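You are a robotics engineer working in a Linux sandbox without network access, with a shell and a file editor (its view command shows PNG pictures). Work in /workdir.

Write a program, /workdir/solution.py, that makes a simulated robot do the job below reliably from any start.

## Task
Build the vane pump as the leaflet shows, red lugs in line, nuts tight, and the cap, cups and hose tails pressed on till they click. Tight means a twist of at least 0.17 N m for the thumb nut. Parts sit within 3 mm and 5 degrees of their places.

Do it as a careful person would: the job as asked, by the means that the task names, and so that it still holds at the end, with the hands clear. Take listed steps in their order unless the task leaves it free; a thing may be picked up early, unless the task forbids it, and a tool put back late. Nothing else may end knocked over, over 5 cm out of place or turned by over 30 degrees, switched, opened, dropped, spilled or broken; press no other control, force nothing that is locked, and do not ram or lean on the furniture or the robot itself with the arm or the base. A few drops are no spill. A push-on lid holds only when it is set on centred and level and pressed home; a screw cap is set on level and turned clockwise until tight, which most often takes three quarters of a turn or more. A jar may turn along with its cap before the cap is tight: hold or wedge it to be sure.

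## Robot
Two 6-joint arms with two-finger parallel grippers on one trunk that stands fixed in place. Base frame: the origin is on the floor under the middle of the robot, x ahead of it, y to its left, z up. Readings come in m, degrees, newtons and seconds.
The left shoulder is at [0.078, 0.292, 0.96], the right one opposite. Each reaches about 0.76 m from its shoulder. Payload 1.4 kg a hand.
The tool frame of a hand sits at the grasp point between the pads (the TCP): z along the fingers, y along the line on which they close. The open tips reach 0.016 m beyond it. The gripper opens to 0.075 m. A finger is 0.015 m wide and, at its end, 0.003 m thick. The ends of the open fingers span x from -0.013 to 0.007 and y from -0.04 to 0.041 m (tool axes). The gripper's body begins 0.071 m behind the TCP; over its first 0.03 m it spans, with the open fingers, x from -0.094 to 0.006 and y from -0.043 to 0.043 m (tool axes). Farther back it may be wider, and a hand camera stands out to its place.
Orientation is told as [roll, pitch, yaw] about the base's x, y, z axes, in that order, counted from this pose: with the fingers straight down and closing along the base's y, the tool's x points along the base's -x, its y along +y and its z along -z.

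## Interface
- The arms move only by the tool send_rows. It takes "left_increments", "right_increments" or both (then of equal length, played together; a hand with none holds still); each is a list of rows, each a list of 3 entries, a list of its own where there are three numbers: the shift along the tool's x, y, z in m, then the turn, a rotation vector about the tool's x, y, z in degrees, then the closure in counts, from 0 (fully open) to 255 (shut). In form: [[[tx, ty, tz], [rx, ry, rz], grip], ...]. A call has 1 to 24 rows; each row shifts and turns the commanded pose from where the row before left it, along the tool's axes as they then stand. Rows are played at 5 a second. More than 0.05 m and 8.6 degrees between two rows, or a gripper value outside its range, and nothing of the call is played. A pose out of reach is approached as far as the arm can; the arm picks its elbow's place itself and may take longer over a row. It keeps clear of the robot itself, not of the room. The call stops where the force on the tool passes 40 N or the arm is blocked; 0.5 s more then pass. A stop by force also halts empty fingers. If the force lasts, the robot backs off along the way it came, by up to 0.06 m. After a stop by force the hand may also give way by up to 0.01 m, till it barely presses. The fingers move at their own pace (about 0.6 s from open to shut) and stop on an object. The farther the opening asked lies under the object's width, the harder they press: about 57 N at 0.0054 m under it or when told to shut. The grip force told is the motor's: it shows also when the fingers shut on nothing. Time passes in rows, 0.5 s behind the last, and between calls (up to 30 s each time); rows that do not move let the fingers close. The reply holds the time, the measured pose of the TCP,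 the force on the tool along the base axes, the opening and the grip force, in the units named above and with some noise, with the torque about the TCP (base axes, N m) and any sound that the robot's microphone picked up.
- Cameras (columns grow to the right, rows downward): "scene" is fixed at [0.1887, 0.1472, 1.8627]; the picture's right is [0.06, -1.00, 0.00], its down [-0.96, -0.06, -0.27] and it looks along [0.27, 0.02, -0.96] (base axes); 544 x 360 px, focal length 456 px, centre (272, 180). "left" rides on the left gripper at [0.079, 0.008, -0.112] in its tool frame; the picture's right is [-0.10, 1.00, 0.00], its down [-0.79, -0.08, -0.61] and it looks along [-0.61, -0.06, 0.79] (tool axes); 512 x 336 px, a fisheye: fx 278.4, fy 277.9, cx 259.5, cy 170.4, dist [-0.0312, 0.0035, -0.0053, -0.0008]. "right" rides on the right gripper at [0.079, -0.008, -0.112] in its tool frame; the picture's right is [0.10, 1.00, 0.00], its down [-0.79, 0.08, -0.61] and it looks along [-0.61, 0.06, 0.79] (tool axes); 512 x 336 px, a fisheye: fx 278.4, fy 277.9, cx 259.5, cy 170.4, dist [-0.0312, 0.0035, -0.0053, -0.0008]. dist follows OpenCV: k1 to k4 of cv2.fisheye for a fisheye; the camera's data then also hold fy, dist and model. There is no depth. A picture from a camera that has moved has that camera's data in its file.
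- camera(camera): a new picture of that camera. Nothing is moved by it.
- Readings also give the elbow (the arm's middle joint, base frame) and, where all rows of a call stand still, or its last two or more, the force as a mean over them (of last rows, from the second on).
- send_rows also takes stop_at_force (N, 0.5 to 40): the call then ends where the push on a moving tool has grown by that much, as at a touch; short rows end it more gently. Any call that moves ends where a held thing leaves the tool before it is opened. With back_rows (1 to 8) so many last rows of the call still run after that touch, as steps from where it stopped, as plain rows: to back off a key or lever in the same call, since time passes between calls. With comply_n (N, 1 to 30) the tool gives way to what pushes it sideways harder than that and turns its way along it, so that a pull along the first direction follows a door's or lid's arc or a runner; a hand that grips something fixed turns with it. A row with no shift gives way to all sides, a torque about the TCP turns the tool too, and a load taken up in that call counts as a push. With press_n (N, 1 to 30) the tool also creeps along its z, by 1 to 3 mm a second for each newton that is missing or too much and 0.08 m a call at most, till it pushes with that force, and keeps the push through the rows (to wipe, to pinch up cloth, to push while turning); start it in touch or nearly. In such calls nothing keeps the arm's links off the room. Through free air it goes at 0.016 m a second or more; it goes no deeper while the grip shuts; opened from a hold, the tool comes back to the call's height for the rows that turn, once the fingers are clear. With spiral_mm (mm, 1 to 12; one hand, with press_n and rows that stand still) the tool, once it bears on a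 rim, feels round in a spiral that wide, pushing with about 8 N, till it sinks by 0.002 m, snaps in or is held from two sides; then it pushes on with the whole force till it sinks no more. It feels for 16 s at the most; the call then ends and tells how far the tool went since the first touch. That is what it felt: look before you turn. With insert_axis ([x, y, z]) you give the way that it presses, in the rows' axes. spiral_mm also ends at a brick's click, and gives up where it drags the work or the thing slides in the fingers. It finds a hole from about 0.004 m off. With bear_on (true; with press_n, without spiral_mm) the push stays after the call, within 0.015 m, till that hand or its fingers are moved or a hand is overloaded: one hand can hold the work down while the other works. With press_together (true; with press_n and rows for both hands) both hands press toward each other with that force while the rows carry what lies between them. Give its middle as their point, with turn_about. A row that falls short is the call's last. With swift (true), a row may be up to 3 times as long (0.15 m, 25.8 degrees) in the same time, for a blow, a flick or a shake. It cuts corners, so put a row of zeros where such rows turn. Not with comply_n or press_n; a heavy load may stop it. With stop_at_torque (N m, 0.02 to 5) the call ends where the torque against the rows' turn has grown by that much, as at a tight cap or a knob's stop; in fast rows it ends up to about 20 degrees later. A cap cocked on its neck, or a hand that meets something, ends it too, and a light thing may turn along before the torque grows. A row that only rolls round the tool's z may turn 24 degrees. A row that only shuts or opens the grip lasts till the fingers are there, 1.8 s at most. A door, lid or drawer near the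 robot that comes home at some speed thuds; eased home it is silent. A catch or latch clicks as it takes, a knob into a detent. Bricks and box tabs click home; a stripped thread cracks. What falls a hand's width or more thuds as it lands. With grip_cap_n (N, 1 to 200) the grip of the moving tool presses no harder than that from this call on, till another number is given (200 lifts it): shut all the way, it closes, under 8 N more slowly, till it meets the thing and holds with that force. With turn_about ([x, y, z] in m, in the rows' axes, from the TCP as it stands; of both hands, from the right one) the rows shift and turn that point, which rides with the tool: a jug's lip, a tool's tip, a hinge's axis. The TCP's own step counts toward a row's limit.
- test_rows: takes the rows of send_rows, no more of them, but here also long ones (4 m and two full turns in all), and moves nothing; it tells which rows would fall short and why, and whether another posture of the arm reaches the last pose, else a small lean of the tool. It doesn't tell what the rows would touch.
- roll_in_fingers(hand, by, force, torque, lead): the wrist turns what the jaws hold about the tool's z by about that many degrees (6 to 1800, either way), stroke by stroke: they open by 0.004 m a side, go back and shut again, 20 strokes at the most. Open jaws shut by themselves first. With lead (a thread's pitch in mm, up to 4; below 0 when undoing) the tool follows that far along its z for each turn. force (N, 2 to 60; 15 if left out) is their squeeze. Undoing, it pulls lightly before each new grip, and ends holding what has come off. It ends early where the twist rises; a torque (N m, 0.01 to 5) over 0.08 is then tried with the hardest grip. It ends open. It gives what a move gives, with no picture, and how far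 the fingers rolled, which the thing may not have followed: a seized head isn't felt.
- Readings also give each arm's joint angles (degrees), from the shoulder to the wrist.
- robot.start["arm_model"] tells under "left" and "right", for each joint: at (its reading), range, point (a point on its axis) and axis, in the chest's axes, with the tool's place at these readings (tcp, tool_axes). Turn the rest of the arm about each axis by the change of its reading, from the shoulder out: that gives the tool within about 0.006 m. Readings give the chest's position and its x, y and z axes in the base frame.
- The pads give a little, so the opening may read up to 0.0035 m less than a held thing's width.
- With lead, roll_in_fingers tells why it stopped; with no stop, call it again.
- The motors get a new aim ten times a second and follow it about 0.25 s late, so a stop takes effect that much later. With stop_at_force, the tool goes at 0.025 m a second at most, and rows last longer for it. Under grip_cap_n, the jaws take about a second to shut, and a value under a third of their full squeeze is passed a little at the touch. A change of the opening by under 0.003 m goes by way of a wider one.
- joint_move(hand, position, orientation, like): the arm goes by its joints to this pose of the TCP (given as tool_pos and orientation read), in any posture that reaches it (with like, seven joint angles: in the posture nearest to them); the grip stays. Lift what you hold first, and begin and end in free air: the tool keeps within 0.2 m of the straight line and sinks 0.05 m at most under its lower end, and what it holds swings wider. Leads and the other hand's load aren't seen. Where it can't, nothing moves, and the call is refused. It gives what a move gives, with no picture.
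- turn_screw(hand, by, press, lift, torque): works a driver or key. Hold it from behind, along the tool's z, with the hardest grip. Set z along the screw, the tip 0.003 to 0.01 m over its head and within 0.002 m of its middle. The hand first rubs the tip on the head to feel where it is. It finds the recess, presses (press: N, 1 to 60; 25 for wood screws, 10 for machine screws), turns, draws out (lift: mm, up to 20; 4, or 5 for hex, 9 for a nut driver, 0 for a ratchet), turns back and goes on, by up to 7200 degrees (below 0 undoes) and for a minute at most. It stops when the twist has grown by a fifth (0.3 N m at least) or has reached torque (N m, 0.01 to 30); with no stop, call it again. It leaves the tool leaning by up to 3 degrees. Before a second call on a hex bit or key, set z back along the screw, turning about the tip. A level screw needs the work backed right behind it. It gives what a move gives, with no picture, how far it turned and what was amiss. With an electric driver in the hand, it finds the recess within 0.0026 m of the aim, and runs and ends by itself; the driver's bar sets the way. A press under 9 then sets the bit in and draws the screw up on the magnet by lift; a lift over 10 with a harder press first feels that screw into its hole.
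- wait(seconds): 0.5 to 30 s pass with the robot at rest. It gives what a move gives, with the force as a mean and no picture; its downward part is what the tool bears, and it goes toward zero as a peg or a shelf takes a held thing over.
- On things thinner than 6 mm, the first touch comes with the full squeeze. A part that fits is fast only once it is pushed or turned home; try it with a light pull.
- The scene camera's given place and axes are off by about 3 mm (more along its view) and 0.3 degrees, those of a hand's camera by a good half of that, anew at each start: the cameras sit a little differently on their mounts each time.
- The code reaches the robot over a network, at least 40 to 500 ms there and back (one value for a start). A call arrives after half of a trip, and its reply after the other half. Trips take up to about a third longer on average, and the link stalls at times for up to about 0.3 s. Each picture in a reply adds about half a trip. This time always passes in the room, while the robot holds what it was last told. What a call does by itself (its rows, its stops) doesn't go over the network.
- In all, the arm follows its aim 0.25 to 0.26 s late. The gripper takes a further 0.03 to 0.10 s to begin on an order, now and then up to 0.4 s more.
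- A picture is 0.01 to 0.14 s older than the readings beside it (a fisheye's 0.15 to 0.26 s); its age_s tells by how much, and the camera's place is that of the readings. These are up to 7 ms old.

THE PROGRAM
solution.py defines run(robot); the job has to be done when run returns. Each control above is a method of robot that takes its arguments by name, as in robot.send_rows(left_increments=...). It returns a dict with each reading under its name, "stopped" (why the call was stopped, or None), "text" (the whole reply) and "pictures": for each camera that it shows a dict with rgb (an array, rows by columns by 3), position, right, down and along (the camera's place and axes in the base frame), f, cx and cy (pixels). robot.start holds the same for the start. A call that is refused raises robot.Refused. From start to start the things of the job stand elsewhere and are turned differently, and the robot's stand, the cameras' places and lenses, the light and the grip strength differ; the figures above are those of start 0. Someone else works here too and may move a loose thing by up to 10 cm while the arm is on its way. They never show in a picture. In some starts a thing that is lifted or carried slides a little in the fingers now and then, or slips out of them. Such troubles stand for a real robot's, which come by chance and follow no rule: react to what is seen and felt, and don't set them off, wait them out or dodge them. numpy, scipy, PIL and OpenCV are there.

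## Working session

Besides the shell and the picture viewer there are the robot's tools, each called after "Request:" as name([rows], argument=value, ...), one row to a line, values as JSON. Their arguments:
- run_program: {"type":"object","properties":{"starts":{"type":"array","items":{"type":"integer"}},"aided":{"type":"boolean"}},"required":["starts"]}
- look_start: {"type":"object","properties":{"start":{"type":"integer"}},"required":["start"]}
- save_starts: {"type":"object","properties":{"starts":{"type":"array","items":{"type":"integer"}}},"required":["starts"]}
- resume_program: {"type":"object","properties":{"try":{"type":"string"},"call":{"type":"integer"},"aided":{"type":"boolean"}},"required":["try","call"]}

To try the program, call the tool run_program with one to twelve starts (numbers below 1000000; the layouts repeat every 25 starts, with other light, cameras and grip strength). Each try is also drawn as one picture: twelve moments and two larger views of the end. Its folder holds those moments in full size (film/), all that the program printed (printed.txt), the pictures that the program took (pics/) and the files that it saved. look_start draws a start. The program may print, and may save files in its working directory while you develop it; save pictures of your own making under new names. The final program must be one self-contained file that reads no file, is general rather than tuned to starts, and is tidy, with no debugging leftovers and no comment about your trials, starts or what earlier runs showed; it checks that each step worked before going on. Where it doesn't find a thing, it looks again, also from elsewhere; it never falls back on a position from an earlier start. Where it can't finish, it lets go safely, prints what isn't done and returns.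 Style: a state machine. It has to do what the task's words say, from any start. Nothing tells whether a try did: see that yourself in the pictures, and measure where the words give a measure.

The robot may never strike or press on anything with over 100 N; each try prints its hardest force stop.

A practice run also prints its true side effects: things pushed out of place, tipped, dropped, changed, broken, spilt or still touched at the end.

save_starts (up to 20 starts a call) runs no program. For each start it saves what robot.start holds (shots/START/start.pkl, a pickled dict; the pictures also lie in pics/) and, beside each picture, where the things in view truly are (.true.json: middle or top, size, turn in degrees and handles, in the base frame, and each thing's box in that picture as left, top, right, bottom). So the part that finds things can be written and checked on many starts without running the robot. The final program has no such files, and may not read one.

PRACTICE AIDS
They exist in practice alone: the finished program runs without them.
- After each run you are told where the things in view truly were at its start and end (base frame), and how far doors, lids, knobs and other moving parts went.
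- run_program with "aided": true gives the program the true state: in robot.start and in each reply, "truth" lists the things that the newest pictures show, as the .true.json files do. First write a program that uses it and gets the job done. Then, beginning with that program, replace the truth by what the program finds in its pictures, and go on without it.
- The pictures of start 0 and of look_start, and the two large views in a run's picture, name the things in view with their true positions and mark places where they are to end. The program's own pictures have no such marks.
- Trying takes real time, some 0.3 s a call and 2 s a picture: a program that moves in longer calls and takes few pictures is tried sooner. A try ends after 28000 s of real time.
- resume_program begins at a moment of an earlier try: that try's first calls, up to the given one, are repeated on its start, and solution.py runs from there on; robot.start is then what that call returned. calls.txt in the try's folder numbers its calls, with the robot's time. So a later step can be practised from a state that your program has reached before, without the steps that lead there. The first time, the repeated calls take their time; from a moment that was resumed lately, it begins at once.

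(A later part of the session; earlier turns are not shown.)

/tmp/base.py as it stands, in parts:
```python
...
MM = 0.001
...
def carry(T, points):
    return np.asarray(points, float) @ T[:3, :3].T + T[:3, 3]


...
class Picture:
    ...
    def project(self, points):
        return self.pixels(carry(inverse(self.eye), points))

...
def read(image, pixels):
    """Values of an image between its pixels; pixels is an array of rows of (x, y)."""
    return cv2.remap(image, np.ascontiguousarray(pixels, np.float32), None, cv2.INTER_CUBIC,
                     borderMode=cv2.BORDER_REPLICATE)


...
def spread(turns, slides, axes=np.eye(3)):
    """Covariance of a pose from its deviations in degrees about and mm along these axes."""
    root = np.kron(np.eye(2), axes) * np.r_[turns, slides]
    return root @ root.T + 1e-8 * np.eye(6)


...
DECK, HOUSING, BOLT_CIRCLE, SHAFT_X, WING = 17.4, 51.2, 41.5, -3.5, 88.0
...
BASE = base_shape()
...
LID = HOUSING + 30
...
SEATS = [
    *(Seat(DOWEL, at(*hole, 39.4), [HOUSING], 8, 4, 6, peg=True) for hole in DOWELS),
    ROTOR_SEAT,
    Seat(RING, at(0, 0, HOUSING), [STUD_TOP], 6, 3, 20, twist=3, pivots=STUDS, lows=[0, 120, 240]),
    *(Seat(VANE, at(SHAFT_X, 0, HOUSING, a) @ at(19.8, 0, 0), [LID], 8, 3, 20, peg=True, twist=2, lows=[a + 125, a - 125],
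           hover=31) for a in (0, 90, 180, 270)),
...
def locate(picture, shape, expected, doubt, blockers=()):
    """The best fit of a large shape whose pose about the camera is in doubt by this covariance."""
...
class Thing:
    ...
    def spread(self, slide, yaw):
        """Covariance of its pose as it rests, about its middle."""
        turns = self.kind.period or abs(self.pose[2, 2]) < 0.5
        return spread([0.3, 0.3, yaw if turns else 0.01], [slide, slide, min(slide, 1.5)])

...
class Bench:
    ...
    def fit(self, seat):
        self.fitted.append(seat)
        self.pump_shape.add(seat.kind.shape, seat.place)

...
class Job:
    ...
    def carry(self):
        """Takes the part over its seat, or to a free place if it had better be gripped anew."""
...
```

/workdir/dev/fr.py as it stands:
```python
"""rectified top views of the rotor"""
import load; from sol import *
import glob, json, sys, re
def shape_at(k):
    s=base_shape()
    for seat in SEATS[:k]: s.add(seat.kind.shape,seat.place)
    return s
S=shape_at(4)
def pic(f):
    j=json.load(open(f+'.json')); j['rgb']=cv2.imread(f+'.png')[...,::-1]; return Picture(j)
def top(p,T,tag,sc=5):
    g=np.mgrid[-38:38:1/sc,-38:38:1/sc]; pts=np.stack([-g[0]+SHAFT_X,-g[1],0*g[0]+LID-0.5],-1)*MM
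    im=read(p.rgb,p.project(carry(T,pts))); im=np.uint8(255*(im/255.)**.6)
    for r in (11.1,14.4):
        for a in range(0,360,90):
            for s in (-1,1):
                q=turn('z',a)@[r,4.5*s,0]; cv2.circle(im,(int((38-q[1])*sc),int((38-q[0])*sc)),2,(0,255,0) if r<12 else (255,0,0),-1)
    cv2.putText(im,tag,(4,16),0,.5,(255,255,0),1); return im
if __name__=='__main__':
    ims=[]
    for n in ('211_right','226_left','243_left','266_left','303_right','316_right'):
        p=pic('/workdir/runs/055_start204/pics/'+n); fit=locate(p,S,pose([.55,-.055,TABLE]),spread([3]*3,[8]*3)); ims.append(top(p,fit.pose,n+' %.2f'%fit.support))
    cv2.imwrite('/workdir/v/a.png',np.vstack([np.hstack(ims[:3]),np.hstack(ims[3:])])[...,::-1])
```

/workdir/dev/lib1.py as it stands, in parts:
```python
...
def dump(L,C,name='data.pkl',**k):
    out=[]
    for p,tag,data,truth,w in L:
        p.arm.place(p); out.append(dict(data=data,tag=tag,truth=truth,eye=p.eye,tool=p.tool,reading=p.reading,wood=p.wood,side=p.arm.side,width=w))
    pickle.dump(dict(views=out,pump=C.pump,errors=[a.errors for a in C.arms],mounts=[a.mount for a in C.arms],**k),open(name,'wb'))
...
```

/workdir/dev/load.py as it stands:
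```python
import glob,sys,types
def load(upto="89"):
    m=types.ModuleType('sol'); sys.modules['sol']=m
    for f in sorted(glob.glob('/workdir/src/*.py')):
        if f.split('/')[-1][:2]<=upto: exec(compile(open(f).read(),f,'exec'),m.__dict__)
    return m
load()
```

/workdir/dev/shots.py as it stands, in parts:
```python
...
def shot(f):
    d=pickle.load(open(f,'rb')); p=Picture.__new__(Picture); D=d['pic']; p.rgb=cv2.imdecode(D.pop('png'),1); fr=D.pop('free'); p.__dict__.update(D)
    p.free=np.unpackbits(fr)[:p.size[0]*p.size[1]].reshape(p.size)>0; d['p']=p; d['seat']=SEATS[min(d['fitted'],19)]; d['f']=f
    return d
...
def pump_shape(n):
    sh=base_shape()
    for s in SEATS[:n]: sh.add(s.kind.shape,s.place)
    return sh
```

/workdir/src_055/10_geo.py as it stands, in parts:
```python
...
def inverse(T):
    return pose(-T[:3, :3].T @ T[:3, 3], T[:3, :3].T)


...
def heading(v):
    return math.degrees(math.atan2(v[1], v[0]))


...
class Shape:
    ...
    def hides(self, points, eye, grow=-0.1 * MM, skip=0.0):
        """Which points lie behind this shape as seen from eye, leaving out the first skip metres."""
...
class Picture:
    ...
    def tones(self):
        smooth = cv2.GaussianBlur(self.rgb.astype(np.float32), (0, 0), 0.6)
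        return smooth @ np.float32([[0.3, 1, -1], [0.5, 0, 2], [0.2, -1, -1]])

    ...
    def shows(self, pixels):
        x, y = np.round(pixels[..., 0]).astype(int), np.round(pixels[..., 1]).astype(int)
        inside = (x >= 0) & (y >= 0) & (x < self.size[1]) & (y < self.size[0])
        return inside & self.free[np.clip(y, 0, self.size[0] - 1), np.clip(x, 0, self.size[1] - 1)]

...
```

```bash
cd /workdir && cat dev/fv.py; cat dev/fr.py | head -0; ls dev
```

```text
"""python fv.py RUN : dowel and vane stages from the pictures of a final-build run"""
import load; from sol import *
import glob, json, sys, re
PUMP={0:(.55,.095),1:(.55,.045),2:(.5,.095),3:(.45,-.055),4:(.55,-.055),5:(.45,-.055),7:(.5,-.005),8:(.45,-.005),16:(.55,-.055),19:(.5,.095),21:(.45,.045),23:(.5,-.005),
      10:(.45,.095),11:(.45,.095),12:(.5,.095),13:(.45,.095),14:(.5,-.005),15:(.45,-.055),17:(.5,-.005),18:(.45,-.055),20:(.5,-.005),22:(.55,.095),24:(.45,.095)}
def shape_at(k):
    s=base_shape()
    for seat in SEATS[:k]: s.add(seat.kind.shape,seat.place)
    return s
STAGE={3:shape_at(3),8:shape_at(8)}
rows=[]
for d in sorted(glob.glob(f'/workdir/runs/{sys.argv[1]}_*')):
    st=int(d.split('start')[-1]); P=pose([*PUMP[st%25],TABLE]); c=carry(P,[-.0035,0,.081]); L=[]
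    for f in sorted(glob.glob(d+'/pics/*t.json'),key=lambda f:int(re.search(r'(\d+)_\w+\.json',f)[1])):
        n=int(re.search(r'(\d+)_\w+\.json',f)[1]); j=json.load(open(f))
        if n<40 or n>420 or math.dist(j['position'],c)>.23: continue
        j['rgb']=cv2.imread(f[:-4]+'png')[...,::-1]; p=Picture(j)
        if not p.shows(p.project(c)): continue
        L.append((n,p))
    out=[]
    for k,part in ((3,ROTOR),(8,RING)):
        good=[]
        for n,p in L:
            if k==3 and n>200: break
            ring=carry(P,np.array([flat(a)*.019+[-.0035,0,.081] for a in range(0,360,20)]))
            if np.median(read(p.rgb,p.project(ring)[None]).max(-1))>115: continue
            fit=locate(p,STAGE[k],P,spread([3]*3,[8]*3))
            ring=carry(fit.pose,np.array([flat(a)*.021+[-.0035,0,.081] for a in range(0,360,20)])); rim=carry(fit.pose,np.array([flat(a)*.04+[0,0,.081] for a in range(10,360,20)]))
            dark=np.percentile(read(p.rgb,p.project(ring)[None]).max(-1),80)<0.7*np.median(read(p.rgb,p.project(rim)[None]).max(-1))
            if fit.support>.55 and dark: good.append((n,p,fit))
            if k==3 and good: break
        if not good: out.append(np.zeros((260,260,3),np.uint8)); continue
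        n,p,fit=good[-1]; m=carry(fit.pose,[0,0,.081 if k==8 else .065]); u=p.project(m); r=int((50 if k==8 else 62)*.278/math.dist(m,p.eye[:3,3]))
        im=cv2.resize(cv2.getRectSubPix(p.rgb,(2*r,2*r),(float(u[0]),float(u[1]))),(260,260),interpolation=cv2.INTER_CUBIC); im=np.uint8(255*(im/255.)**.6)
        cv2.putText(im,f'{st} call {n}',(4,16),0,.5,(255,255,0),1); out.append(im)
    rows+=out
rows+=[rows[0]*0]*(-len(rows)%6)
cv2.imwrite('/workdir/v/a.png',np.vstack([np.hstack(rows[i:i+6]) for i in range(0,len(rows),6)])[...,::-1])
E.pkl
__pycache__
a1.py
a2.py
a3.py
a4.py
a5.py
b0.py
b1.py
b2.py
b3.py
b4.py
ba.py
ba0.py
ba_base.py
ba_base2.py
ba_base3.py
ba_base4.py
ba_hold.py
ba_parts.py
ba_rack.py
ba_ring.py
basepos.py
build.py
cal.pkl
cal2.py
cal3.py
cal4.py
cal5.py
cal6.py
calan.py
calobs.pkl
col0.py
col1.py
crops.py
d0.py
d1.py
d2.py
d3.py
d4.py
ds.py
e1.py
e2.py
e60.py
e61.py
ed.py
fing.pkl
fing.py
fr.py
fr2.py
fr3.py
fs.py
full.py
fv.py
g1.py
g10.py
g11.py
g2.py
g3.py
g4.py
g5.py
g6.py
g7.py
g8.py
g9.py
hv.py
kin0.py
l1.py
lag1.py
lag2.py
lib0.py
lib1.py
lint.py
load.py
m2.py
mont.py
ms.py
o1.py
p1.py
p2.py
p3.py
p4.py
p5.py
p6.py
plot.py
rp.py
shots.py
ss.py
stiff.py
t.py
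t1.py
t2.py
t3.py
t4.py
t5.py
t6.py
t7.py
t8.py
tr.py
views.pkl
vn.py
w1.py
x1.py
x2.py
x3.py
x4.py
x5.py
x6.py
zoom.py
```

```bash
cd /workdir && cp src_055/60_hand.py src/60_hand.py && diff -r src src_055 && cp final_055.py solution.py
cat dev/shots.py dev/load.py; sed -n 1,432p src/10_geo.py | grep -n "^def \|^class \|    def "; grep -n "def height_seen" -A32 src/47_things.py
```

```text
import load; from sol import *
import pickle,glob,sys,re
np.set_printoptions(linewidth=220,suppress=True,precision=1)
def shot(f):
    d=pickle.load(open(f,'rb')); p=Picture.__new__(Picture); D=d['pic']; p.rgb=cv2.imdecode(D.pop('png'),1); fr=D.pop('free'); p.__dict__.update(D)
    p.free=np.unpackbits(fr)[:p.size[0]*p.size[1]].reshape(p.size)>0; d['p']=p; d['seat']=SEATS[min(d['fitted'],19)]; d['f']=f
    return d
def shots(pattern,tag=None):
    for f in sorted(glob.glob('/workdir/runs/'+pattern+'/s*.pkl')):
        d=shot(f)
        if tag is None or d['tag']==tag: yield d
def true_pump(d):
    P=d['pump']; return pose([round(P[0,3]/.05)*.05+.0003,round((P[1,3]+.005)/.05)*.05-.005,TABLE+.0007])
def pump_shape(n):
    sh=base_shape()
    for s in SEATS[:n]: sh.add(s.kind.shape,s.place)
    return sh
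import glob,sys,types
def load(upto="89"):
    m=types.ModuleType('sol'); sys.modules['sol']=m
    for f in sorted(glob.glob('/workdir/src/*.py')):
        if f.split('/')[-1][:2]<=upto: exec(compile(open(f).read(),f,'exec'),m.__dict__)
    return m
load()
5:def turn(axis, degrees):
14:def from_rotvec(radians):
18:def to_rotvec(R):
26:def pose(position=(0, 0, 0), R=None):
34:def inverse(T):
38:def carry(T, points):
42:def shifted(T, step):
49:def turned_about(T, R, point):
53:def unit(v):
57:def wrap(degrees, period=360.0):
61:def heading(v):
65:def flat(degrees):
70:def on_table(T):
74:def angle_between(a, b):
78:def swing(a, b):
85:class Shape:
88:    def __init__(self, spacing=2.0):
92:    def circle(self, x, y, r, z, weight=1.0, dark=0):
100:    def line(self, a, b, weight=1.0, dark=(0, 0, 0)):
108:    def outline(self, corners, z, weight=1.0, dark=0):
115:    def cylinder(self, x, y, r, z0, z1, top=1.0, side=1.0, foot=1.0, bore=None):
123:    def prism(self, corners, z0, z1, top=1.0, side=1.0, foot=1.0):
132:    def add(self, other, T):
134:        def moved(*plan):
144:    def samples(self, eye):
159:    def pieces(self):
173:    def spans(self, start, step, grow):
177:        def between(z0, z1):
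181:        def within(x, y, r):
208:    def upper_side(self, T):
218:    def hides(self, points, eye, grow=-0.1 * MM, skip=0.0):
228:def rectangle(x0, x1, y0, y1):
234:class Picture:
237:    def __init__(self, data):
250:    def tones(self):
254:    def hues_of(self, rgb):
258:    def bent(self, angle):
261:    def pixels(self, local):
270:    def project(self, points):
273:    def rays(self, pixels):
282:    def shows(self, pixels):
287:    def hide(self, points, margin):
294:    def without_edges(self, shape, T):
302:    def edges(self, corner, size):
310:def edge_field(tones, faint):
317:def read(image, pixels):
325:def edge_offsets(picture, pixels, normals, dark, reach):
339:def visible_edges(picture, shape, T, blockers=()):
350:def edge_pixels(picture, T, points, runs, dark):
356:def eighths(normals):
360:def best_shifts(picture, shape, T, reach, blockers=(), count=1, blur=1.0):
379:def spread(turns, slides, axes=np.eye(3)):
385:def twisted(T, twist, pivot):
389:def twist_between(A, B, pivot):
395:class Fit:
398:    def __init__(self, picture, shape, expected, covariance, pivot=None, start=None, blockers=(), reach=4):
430:    def doubt(self):
111:def height_seen(picture, seat, pump, blockers):
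112-    """How many mm over its seat a part shows, and how clearly."""
113-    found, goal = [], pump @ seat.place
114-    for height in np.arange(0, seat.mouths[0] + 3, 2.5):
115-        thing = Thing(seat.kind, shifted(goal, UP * height * MM))
116-        fit = Fit(picture, seat.kind.shape, thing.pose, spread([0.7, 0.7, 1], [0.4, 0.4, 1]), thing.middle, None, blockers, 3)
117-        paint = paint_match(picture, Thing(seat.kind, fit.pose), blockers)
118-        found.append((fit.support * (0.5 if paint is None else paint ** 0.5), (fit.pose - goal)[2, 3] / MM))
119-    dbg("   heights", " ".join("%.1f:%.2f" % each[::-1] for each in found))
120-    return max(found)[::-1]
121-
122-
123-def find_by_edges(pictures, kind, places, blockers):
124-    """Parts of a kind that may rest at some of these places, found by their edges alone, the likeliest first."""
125-    maps = [np.array([cv2.GaussianBlur(cv2.dilate(edges, None), (0, 0), 1) for edges in picture.edges((0, 0), picture.size[::-1])])
126-            for picture in pictures]
127-
128-    def votes(picture, edges, T, steps):
129-        points, runs, dark, weights = (column[::2] for column in visible_edges(picture, kind.shape, T))
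130-        x, y = np.round(picture.project(carry(T, points)[:, None] + steps)).astype(int).T
131-        bins = eighths(edge_pixels(picture, T, points, runs, dark)[1])
132-        return edges[bins, y.clip(0, picture.size[0] - 1), x.clip(0, picture.size[1] - 1)] @ weights / weights.sum()
133-
134-    guesses, found, tiles = [], [], np.unique(places // 0.05, axis=0, return_inverse=True)[1].ravel()
135-    for tile, rest in itertools.product((places[tiles == k] for k in np.unique(tiles)), kind.rests):
136-        turns = [pose(tile.mean(0), turn("z", yaw)) @ rest for yaw in kind.yaws(rest, 15)]
137-        scores = np.array([[votes(*view, T, tile - tile.mean(0)) for T in turns] for view in zip(pictures, maps)])
138-        scores = np.sort(scores, 0)[-3:].mean(0)
139-        best, place = np.unravel_index(scores.argmax(), scores.shape)
140-        guesses.append((scores.max(), Thing(kind, shifted(turns[best], tile[place] - tile.mean(0)))))
141-    for _, guess in sorted(guesses, key=lambda guess: -guess[0])[:8]:
142-        seen = [glimpse(picture, guess, 1.5, 5, blockers) for picture in pictures]
143-        seen = sorted((thing for thing, fit in seen if fit.seen > 15), key=lambda thing: -thing.score)[:3]
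```

```bash
cd /workdir && sed -n '/^def read/,/^class Shape/p;/^class Picture/,/^def visible_edges/p' src/10_geo.py | head -150
```

```text
class Picture:
    """A camera's picture; eye is the camera's pose (right, down, along) as best known."""

    def __init__(self, data):
        self.rgb = np.ascontiguousarray(data["rgb"])
        self.size = self.rgb.shape[:2]
        self.focal = np.array([data["f"], data.get("fy", data["f"])])
        self.centre = np.array([data["cx"], data["cy"]]) - 0.5
        self.dist = np.asarray(data["dist"], float) if data.get("model") == "fisheye" else None
        axes = np.stack([data["right"], data["down"], data["along"]], 1)
        self.eye = pose(data["position"], Rotation.from_matrix(axes).as_matrix())
        lit = cv2.morphologyEx((self.rgb.max(2) > 2).astype(np.uint8), cv2.MORPH_CLOSE, np.ones((9, 9)))
        self.free = cv2.erode(lit, np.ones((7, 7)), borderValue=0) > 0
        self.wood = np.zeros(3, np.float32)

    def tones(self):
        smooth = cv2.GaussianBlur(self.rgb.astype(np.float32), (0, 0), 0.6)
        return smooth @ np.float32([[0.3, 1, -1], [0.5, 0, 2], [0.2, -1, -1]])

    def hues_of(self, rgb):
        """How much bluer, greener and brighter than the bench's wood these colours are, as logarithms."""
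        return np.log(np.asarray(rgb, np.float32) + 8) @ np.float32([[-1, -0.5, 0], [0, 1, 1], [1, -0.5, 0]]) - self.wood

    def bent(self, angle):
        return angle * (1 + sum(k * angle ** (2 * i + 2) for i, k in enumerate(self.dist)))

    def pixels(self, local):
        """Pixels of points given in the camera's axes."""
        if self.dist is None:
            return self.centre + self.focal * local[..., :2] / np.maximum(local[..., 2:], 1e-6)
        r = np.maximum(np.hypot(local[..., 0], local[..., 1]), 1e-12)
        angle = np.arctan2(r, local[..., 2])
        radius = self.bent(np.minimum(angle, 1.3)) + np.maximum(angle - 1.3, 0)
        return self.centre + self.focal * local[..., :2] * (radius / r)[..., None]

    def project(self, points):
        return self.pixels(carry(inverse(self.eye), points))

    def rays(self, pixels):
        """Directions of sight through these pixels, in the base frame."""
        xy = (np.asarray(pixels, float) - self.centre) / self.focal
        r = np.maximum(np.linalg.norm(xy, axis=-1, keepdims=True), 1e-9)
        angle = np.arctan(r) if self.dist is None else r.copy()
        for _ in range(0 if self.dist is None else 8):
            angle += r - self.bent(angle)
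        return np.concatenate([xy / r * np.sin(angle), np.cos(angle)], -1) @ self.eye[:3, :3].T

    def shows(self, pixels):
        x, y = np.round(pixels[..., 0]).astype(int), np.round(pixels[..., 1]).astype(int)
        inside = (x >= 0) & (y >= 0) & (x < self.size[1]) & (y < self.size[0])
        return inside & self.free[np.clip(y, 0, self.size[0] - 1), np.clip(x, 0, self.size[1] - 1)]

    def hide(self, points, margin):
        """Leaves the convex outline of these points out of all measuring."""
        hull = cv2.convexHull(np.clip(np.round(self.project(points)), -2000, 2000).astype(np.int32))
        mask = cv2.fillConvexPoly(np.zeros(self.size, np.uint8), hull, 1)
        cv2.polylines(mask, [hull], True, 1, 2 * margin + 1)
        self.free = self.free & (mask == 0)

    def without_edges(self, shape, T):
        """The same picture with the edges of a known shape left out of all measuring."""
        points, runs = visible_edges(self, shape, T)[:2]
        ends = np.stack([self.project(carry(T, points + runs * step * MM)) for step in (-1.2, 1.2)], 1)
        other = copy.copy(self)
        other.free = self.free & (cv2.polylines(np.zeros(self.size, np.uint8), np.round(ends).astype(np.int32), False, 1, 2) == 0)
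        return other

    def edges(self, corner, size):
        """How clearly an edge runs through each pixel of a window, for eight directions of its normal."""
        pixels = np.stack(np.meshgrid(*(c + np.arange(n) for c, n in zip(corner, size))), -1)
        field, shown = edge_field(read(self.tones, pixels), 0.04), self.shows(pixels)
        return [np.where(shown, np.clip(field @ np.float32([math.cos(a), math.sin(a)]), 0, 1) ** 3, np.float32(0.15))
                for a in np.arange(8) * math.pi / 4]


def edge_field(tones, faint):
    """Each pixel's edge as a vector of length up to one, at twice the angle of its normal."""
    gx, gy = (cv2.Sobel(tones, -1, *d) / 8 / (tones[..., :1] + 30) for d in ((1, 0), (0, 1)))
    xx, xy, yy = (gx * gx).sum(2), (gx * gy).sum(2), (gy * gy).sum(2)
    return np.stack([xx - yy, 2 * xy], -1) / (xx + yy + faint ** 2)[..., None]


def read(image, pixels):
def read(image, pixels):
    """Values of an image between its pixels; pixels is an array of rows of (x, y)."""
    """Values of an image between its pixels; pixels is an array of rows of (x, y)."""
    return cv2.remap(image, np.ascontiguousarray(pixels, np.float32), None, cv2.INTER_CUBIC,
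    return cv2.remap(image, np.ascontiguousarray(pixels, np.float32), None, cv2.INTER_CUBIC,
                     borderMode=cv2.BORDER_REPLICATE)
                     borderMode=cv2.BORDER_REPLICATE)




# ---------------------------------------------------------------- fitting shapes to edges
# ---------------------------------------------------------------- fitting shapes to edges


def edge_offsets(picture, pixels, normals, dark, reach):
def edge_offsets(picture, pixels, normals, dark, reach):
    """Colour steps across each edge point: their offsets in pixels and their strengths."""
    """Colour steps across each edge point: their offsets in pixels and their strengths."""
    s = np.arange(-reach - 1, reach + 1.01, 0.5)
    s = np.arange(-reach - 1, reach + 1.01, 0.5)
    along = normals[:, ::-1] * [-1, 1]
    along = normals[:, ::-1] * [-1, 1]
    line = pixels[:, None] + s[:, None] * normals[:, None]
    line = pixels[:, None] + s[:, None] * normals[:, None]
    tones = sum(read(picture.tones, line + k * along[:, None]) for k in (-1, 0, 1)) / 3
    tones = sum(read(picture.tones, line + k * along[:, None]) for k in (-1, 0, 1)) / 3
    slope = tones[:, 2:] - tones[:, :-2]
    slope = tones[:, 2:] - tones[:, :-2]
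    strength = np.where(slope[..., 0] * dark[:, None] > 0, 0, np.linalg.norm(slope, axis=2))
    strength = np.where(slope[..., 0] * dark[:, None] > 0, 0, np.linalg.norm(slope, axis=2))
    a, b, c = strength[:, :-2], strength[:, 1:-1], strength[:, 2:]
    a, b, c = strength[:, :-2], strength[:, 1:-1], strength[:, 2:]
    peak = (b >= a) & (b > c)
    peak = (b >= a) & (b > c)
    offsets = s[2:-2] + np.where(peak, 0.25 * (a - c) / np.minimum(a - 2 * b + c, -1e-9), 0)
    offsets = s[2:-2] + np.where(peak, 0.25 * (a - c) / np.minimum(a - 2 * b + c, -1e-9), 0)
    return offsets, np.where(peak, b / (tones[:, 2:-2, 0] + 30), 0)
    return offsets, np.where(peak, b / (tones[:, 2:-2, 0] + 30), 0)




def visible_edges(picture, shape, T, blockers=()):
def visible_edges(picture, shape, T, blockers=()):
    """The shape's edge points that nothing hides, in its own frame."""
    eye = carry(inverse(T), picture.eye[:3, 3])
    points, runs, dark, weights = shape.samples(eye)
    keep = ~shape.hides(points, eye) & ~shape.hides(points, eye, 0.8 * MM, 8 * MM)
    for other, place in blockers:
        into = inverse(place)
        keep &= ~other.hides(carry(into @ T, points), carry(into, picture.eye[:3, 3]), 1.2 * MM)
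    return points[keep], runs[keep], dark[keep], weights[keep]


def edge_pixels(picture, T, points, runs, dark):
    pixels = picture.project(carry(T, points))
    normals = unit(picture.project(carry(T, points + runs * 1e-4)) - pixels)[:, ::-1] * [1, -1]
    return pixels, normals, np.sign(((picture.project(carry(T, points + dark * 1e-4)) - pixels) * normals).sum(1))


def eighths(normals):
    return np.round(np.arctan2(normals[:, 1], normals[:, 0]) * 8 / math.pi).astype(int) % 8


def best_shifts(picture, shape, T, reach, blockers=(), count=1, blur=1.0):
```

```bash
cd /workdir && cat > dev/va.py <<'E'
"""rectified rotor views with all four vanes in: python va.py PATTERN"""
from shots import *
def top(p,T,tag,sc=4):
    g=np.mgrid[-38:38:1/sc,-38:38:1/sc]; pts=np.stack([-g[0]+SHAFT_X,-g[1],0*g[0]+LID-0.5],-1)*MM
    im=read(p.rgb,p.project(carry(T,pts))); im=np.uint8(255*(im/255.)**.55)
    cv2.putText(im,tag,(4,16),0,.5,(255,255,0),1); return im
ims=[]
for d in sorted(glob.glob('/workdir/runs/'+sys.argv[1])):
    L=[shot(f) for f in sorted(glob.glob(d+'/s*.pkl'))[-3:]]
    for s in L:
        if s['tag'] in('check','vanes'):
            p=s['p']; fit=locate(p,pump_shape(4),s['pump'],spread([1]*3,[4]*3)); ims.append(top(p,fit.pose,d[-3:]+' '+s['tag']+' %.2f d%.0f'%(fit.support,1e3*math.dist(p.eye[:3,3],carry(fit.pose,[0,0,.081])))))
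ims+=[ims[0]*0]*(-len(ims)%4)
cv2.imwrite('/workdir/v/a.png',np.vstack([np.hstack(ims[i:i+4]) for i in range(0,len(ims),4)])[...,::-1])
E
cd dev && python va.py '064_*'
```

```text
(no output)
```

View /workdir/v/a.png

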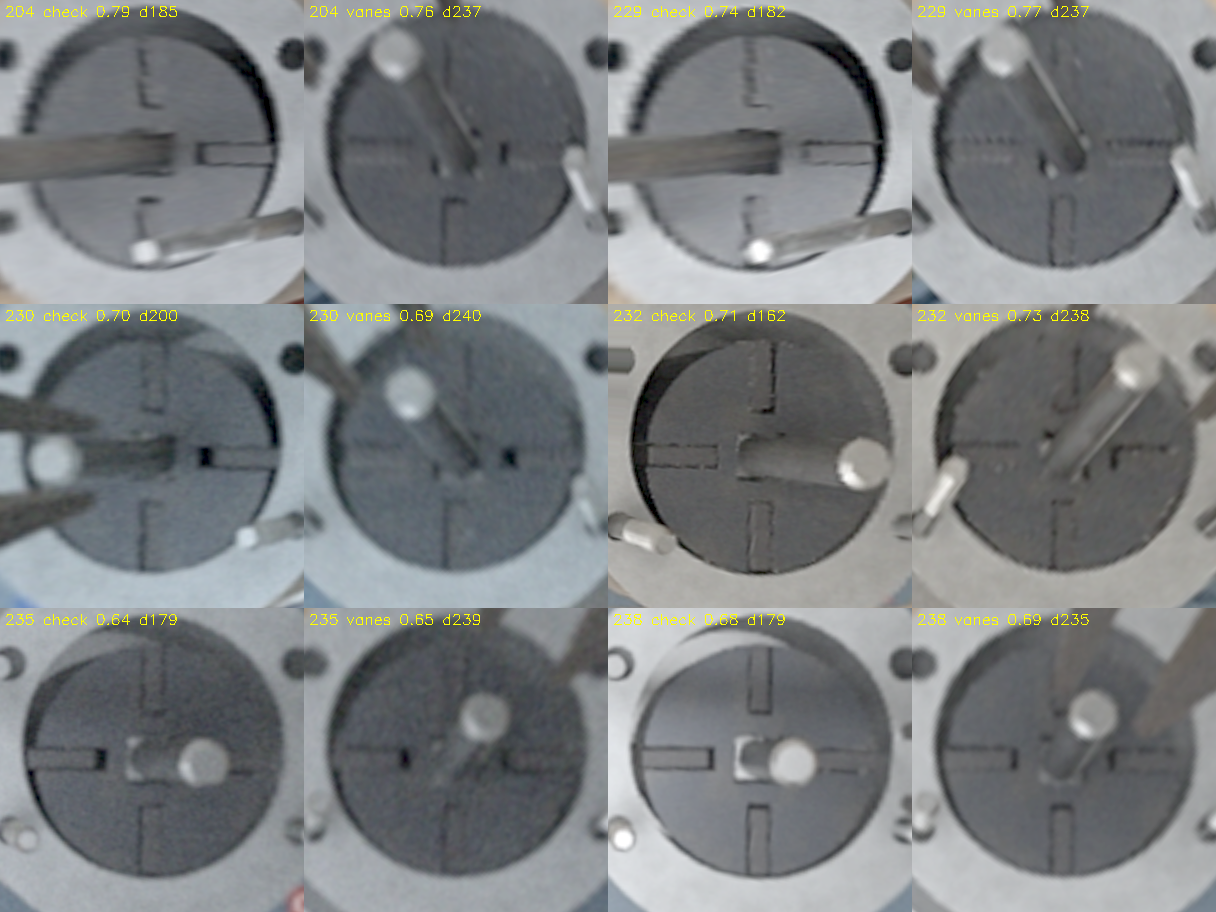

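```bash
cd /workdir && sed -n '/    def spans/,/^def rectangle/p' src/10_geo.py; cat > dev/vb.py <<'E'
"""collect slot patches with truth"""
from shots import *
out=[]
for d in sorted(sum((glob.glob('/workdir/runs/%s_*'%r) for r in sys.argv[2:]),[])):
    if not glob.glob(d+'/s*.pkl'): continue
    rot=None; V={}; S=[]
    for f in sorted(glob.glob(d+'/s*.pkl')):
        s=pickle.load(open(f,'rb'))
        if s['fitted']>8: break
        if s['fitted']<4: continue
        if s['tag'] in('check','vanes') and (s['fitted']<8 or s['tag']=='vanes'): S.append(f)
        for t in s['truth']:
            if t['name']=='slotted rotor': rot=t
        for t in s['truth']:
            if t['name']=='carbon vane' and rot and t['tilt']<8:
                r=(np.array(t['centre'])-rot['centre'])*1e3
                if math.hypot(*r[:2])<32 and abs(r[2])<3: V[round(heading(r)/90)%4]=math.hypot(*r[:2])
    for f in S:
        s=shot(f); p=s['p']; fit=locate(p,pump_shape(4),s['pump'],spread([1]*3,[3]*3))
        for k in range(min(s['fitted']-3,4)):
            seat=SEATS[4+k]; g=np.mgrid[-12:9:.5,-7:7.1:.5]; pts=carry(seat.place,np.stack([g[0],g[1],0*g[0]+29.5],-1)*MM)
            px=p.project(carry(fit.pose,pts)); eye=carry(inverse(fit.pose),p.eye[:3,3])
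            hid=BASE.hides(pts.reshape(-1,3),eye,1*MM,2*MM).reshape(g[0].shape)|~p.shows(px)
            out.append(dict(run=d[14:],f=f[-8:-4],k=k,own=k==s['fitted']-4,r=V.get(k),im=read(p.tones[...,0],px),hid=hid,eye=carry(inverse(seat.place),eye)/MM-[0,0,30],sup=fit.support))
pickle.dump(out,open('/tmp/%s.pkl'%sys.argv[1],'wb')); print(len(out))
E
cd dev; (timeout 250 python vb.py A 048 053 057 & timeout 250 python vb.py B 049 064 050; wait)
```

```text
    def spans(self, start, step, grow):
        """For each solid, the range of t in which start + t * step is inside it."""
        step = np.where(np.abs(step) < 1e-9, 1e-9, step)

        def between(z0, z1):
            a, b = (z0 - grow - start[:, 2]) / step[:, 2], (z1 + grow - start[:, 2]) / step[:, 2]
            return np.minimum(a, b), np.maximum(a, b)

        def within(x, y, r):
            ox, oy = start[:, 0] - x, start[:, 1] - y
            a = step[:, 0] ** 2 + step[:, 1] ** 2
            b = (ox * step[:, 0] + oy * step[:, 1]) / a
            square = b * b - (ox * ox + oy * oy - r * r) / a
            root = np.where(square > 0, np.sqrt(np.abs(square)), -1e6)
            return -b - root, -b + root

        for x, y, r, z0, z1, _, bore in self.rounds:
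            (a, b), (c, d) = between(z0, z1), within(x, y, r + grow)
            enter, leave = np.maximum(a, c), np.minimum(b, d)
            if bore:
                c, d = within(bore[0], bore[1], bore[2] - grow)
                yield enter, np.minimum(leave, c)
                yield np.maximum(enter, d), leave
            else:
                yield enter, leave
        for corners, z0, z1 in self.prisms:
            enter, leave = between(z0, z1)
            for a, b in zip(corners, np.roll(corners, -1, 0)):
                out = unit(np.array([b[1] - a[1], a[0] - b[0]]))
                rate = step[:, :2] @ out
                t = (grow - (start[:, :2] - a) @ out) / np.where(np.abs(rate) < 1e-12, 1e-12, rate)
                enter = np.where(rate < 0, np.maximum(enter, t), enter)
                leave = np.where(rate < 0, leave, np.minimum(leave, t))
            yield enter, leave

    def upper_side(self, T):
        """Some points well inside the outline on what faces up when the shape lies at T, in its own frame."""
        corners = carry(T, np.concatenate(list(self.pieces())))
        axes = [np.arange(a, b, MM) for a, b in zip(corners.min(0), corners.max(0))]
        start = carry(inverse(T), np.stack(np.meshgrid(axes[0], axes[1], [corners[:, 2].max()]), -1).reshape(-1, 3))
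        down = np.tile(-T[2, :3], (len(start), 1))
        depth = np.min([np.where(a < b, a, np.inf) for a, b in self.spans(start, down, -1.2 * MM)], 0)
        hit = np.random.default_rng(0).permutation(np.flatnonzero(np.isfinite(depth)))[:80]
        return start[hit] + down[hit] * (depth[hit, None] - 1.2 * MM)

    def hides(self, points, eye, grow=-0.1 * MM, skip=0.0):
        """Which points lie behind this shape as seen from eye, leaving out the first skip metres."""
        step = eye - points
        first = skip / np.linalg.norm(step, axis=1)
        hidden = np.zeros(len(points), bool)
        for enter, leave in self.spans(points, step, grow):
            hidden |= np.maximum(enter, first) < np.minimum(leave, 1)
        return hidden


def rectangle(x0, x1, y0, y1):
84
264
```

```bash
cd /workdir/dev && (timeout 250 python vb.py C 051 052 054 ; ) && cat > vc.py <<'E'
import pickle, numpy as np, cv2, math
np.set_printoptions(linewidth=200,precision=2,suppress=True)
D=sum((pickle.load(open('/tmp/%s.pkl'%n,'rb')) for n in 'ABC'),[])
def measure(d):
    im=d['im']; al=np.arange(-12,9,.5); ac=np.arange(-7,7.1,.5)
    rows=(al>=-10)&(al<=1); mid=np.abs(ac)<=1
    if d['hid'][np.ix_((al>=-9)&(al<=-3),np.abs(ac)<=2)].any(): return None
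    top=np.median(im[(al>-8)[:,None]&(np.abs(ac)>4)&~d['hid']])
    prof=1-im[:,mid].mean(1)/top; prof=np.where(d['hid'][:,mid].any(1),0,prof)
    return prof[rows], top
R=[]
for d in D:
    m=measure(d)
    if m is None: continue
    prof,top=m; d['area']=np.clip(prof,0,1).sum()*.5; d['len']=(prof>.35).sum()*.5; d['peak']=prof.max(); d['top']=top; R.append(d)
print(len(D),len(R),'own',sum(d['own'] for d in D),sum(d['own'] for d in R))
for lo,hi in ((0,19.5),(19.5,20.5),(20.5,21.5),(21.5,22.5),(22.5,23.5),(23.5,24.8),(24.8,40)):
    L=[d for d in R if d['r'] and lo<=d['r']<hi]
    if L: print(lo,hi,len(L),*[k+' '+str(np.percentile([d[k] for d in L],[0,10,50,90,100])) for k in('area','len','peak')])
L=[d for d in R if d['r'] is None]; print('no truth',len(L),*[k+' '+str(np.percentile([d[k] for d in L],[0,10,50,90,97,100])) for k in('area','len','peak')])
sel=sorted([d for d in R if (d['r'] or 0)>=21.5 or d['area']>1.3],key=lambda d:(d['r'] or 0))[:120]
T=[]
for d in sel:
    im=np.uint8(np.clip(d['im']/d['top']*150,0,255)); im=cv2.cvtColor(cv2.resize(im,None,fx=3,fy=3),cv2.COLOR_GRAY2BGR); im[cv2.resize(np.uint8(d['hid']),None,fx=3,fy=3,interpolation=0)>0,0]=255
    for j,t in enumerate(('%s k%d'%(d['r'] and round(d['r'],1),d['k']),'%.1f %.1f'%(d['area'],d['len']),d['run'].replace('_start',' '))): cv2.putText(im,t,(2,95+13*j),0,.38,(0,255,255),1)
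    T.append(im)
T+=[T[0]*0]*(-len(T)%15); cv2.imwrite('/workdir/v/a.png',np.vstack([np.hstack(T[i:i+15]) for i in range(0,len(T),15)]))
E
python vc.py
```

```text
414
762 533 own 258 152
0 19.5 28 area [0.   0.09 0.7  1.49 1.77] len [0. 0. 0. 0. 1.] peak [0.   0.04 0.15 0.27 0.54]
19.5 20.5 235 area [0.01 0.2  0.74 1.51 2.85] len [0.  0.  0.  1.  2.5] peak [0.01 0.08 0.2  0.41 0.61]
20.5 21.5 70 area [0.38 0.89 1.5  2.06 2.72] len [0.   0.5  1.75 2.5  3.  ] peak [0.22 0.39 0.53 0.73 0.9 ]
21.5 22.5 22 area [1.27 1.35 2.12 2.6  2.98] len [1.5 2.  2.5 3.  3.5] peak [0.52 0.62 0.69 0.87 0.96]
22.5 23.5 15 area [2.08 2.51 3.53 3.76 3.92] len [2.5 3.2 4.  4.5 4.5] peak [0.81 0.81 0.87 0.98 1.  ]
23.5 24.8 6 area [3.31 3.42 3.7  5.09 5.17] len [4.   4.25 4.5  5.75 6.  ] peak [0.85 0.85 0.87 0.99 1.  ]
no truth 157 area [0.07 0.34 1.13 2.25 3.09 5.15] len [0.  0.  0.  2.5 4.  6.5] peak [0.03 0.09 0.35 0.78 0.9  0.98]
```

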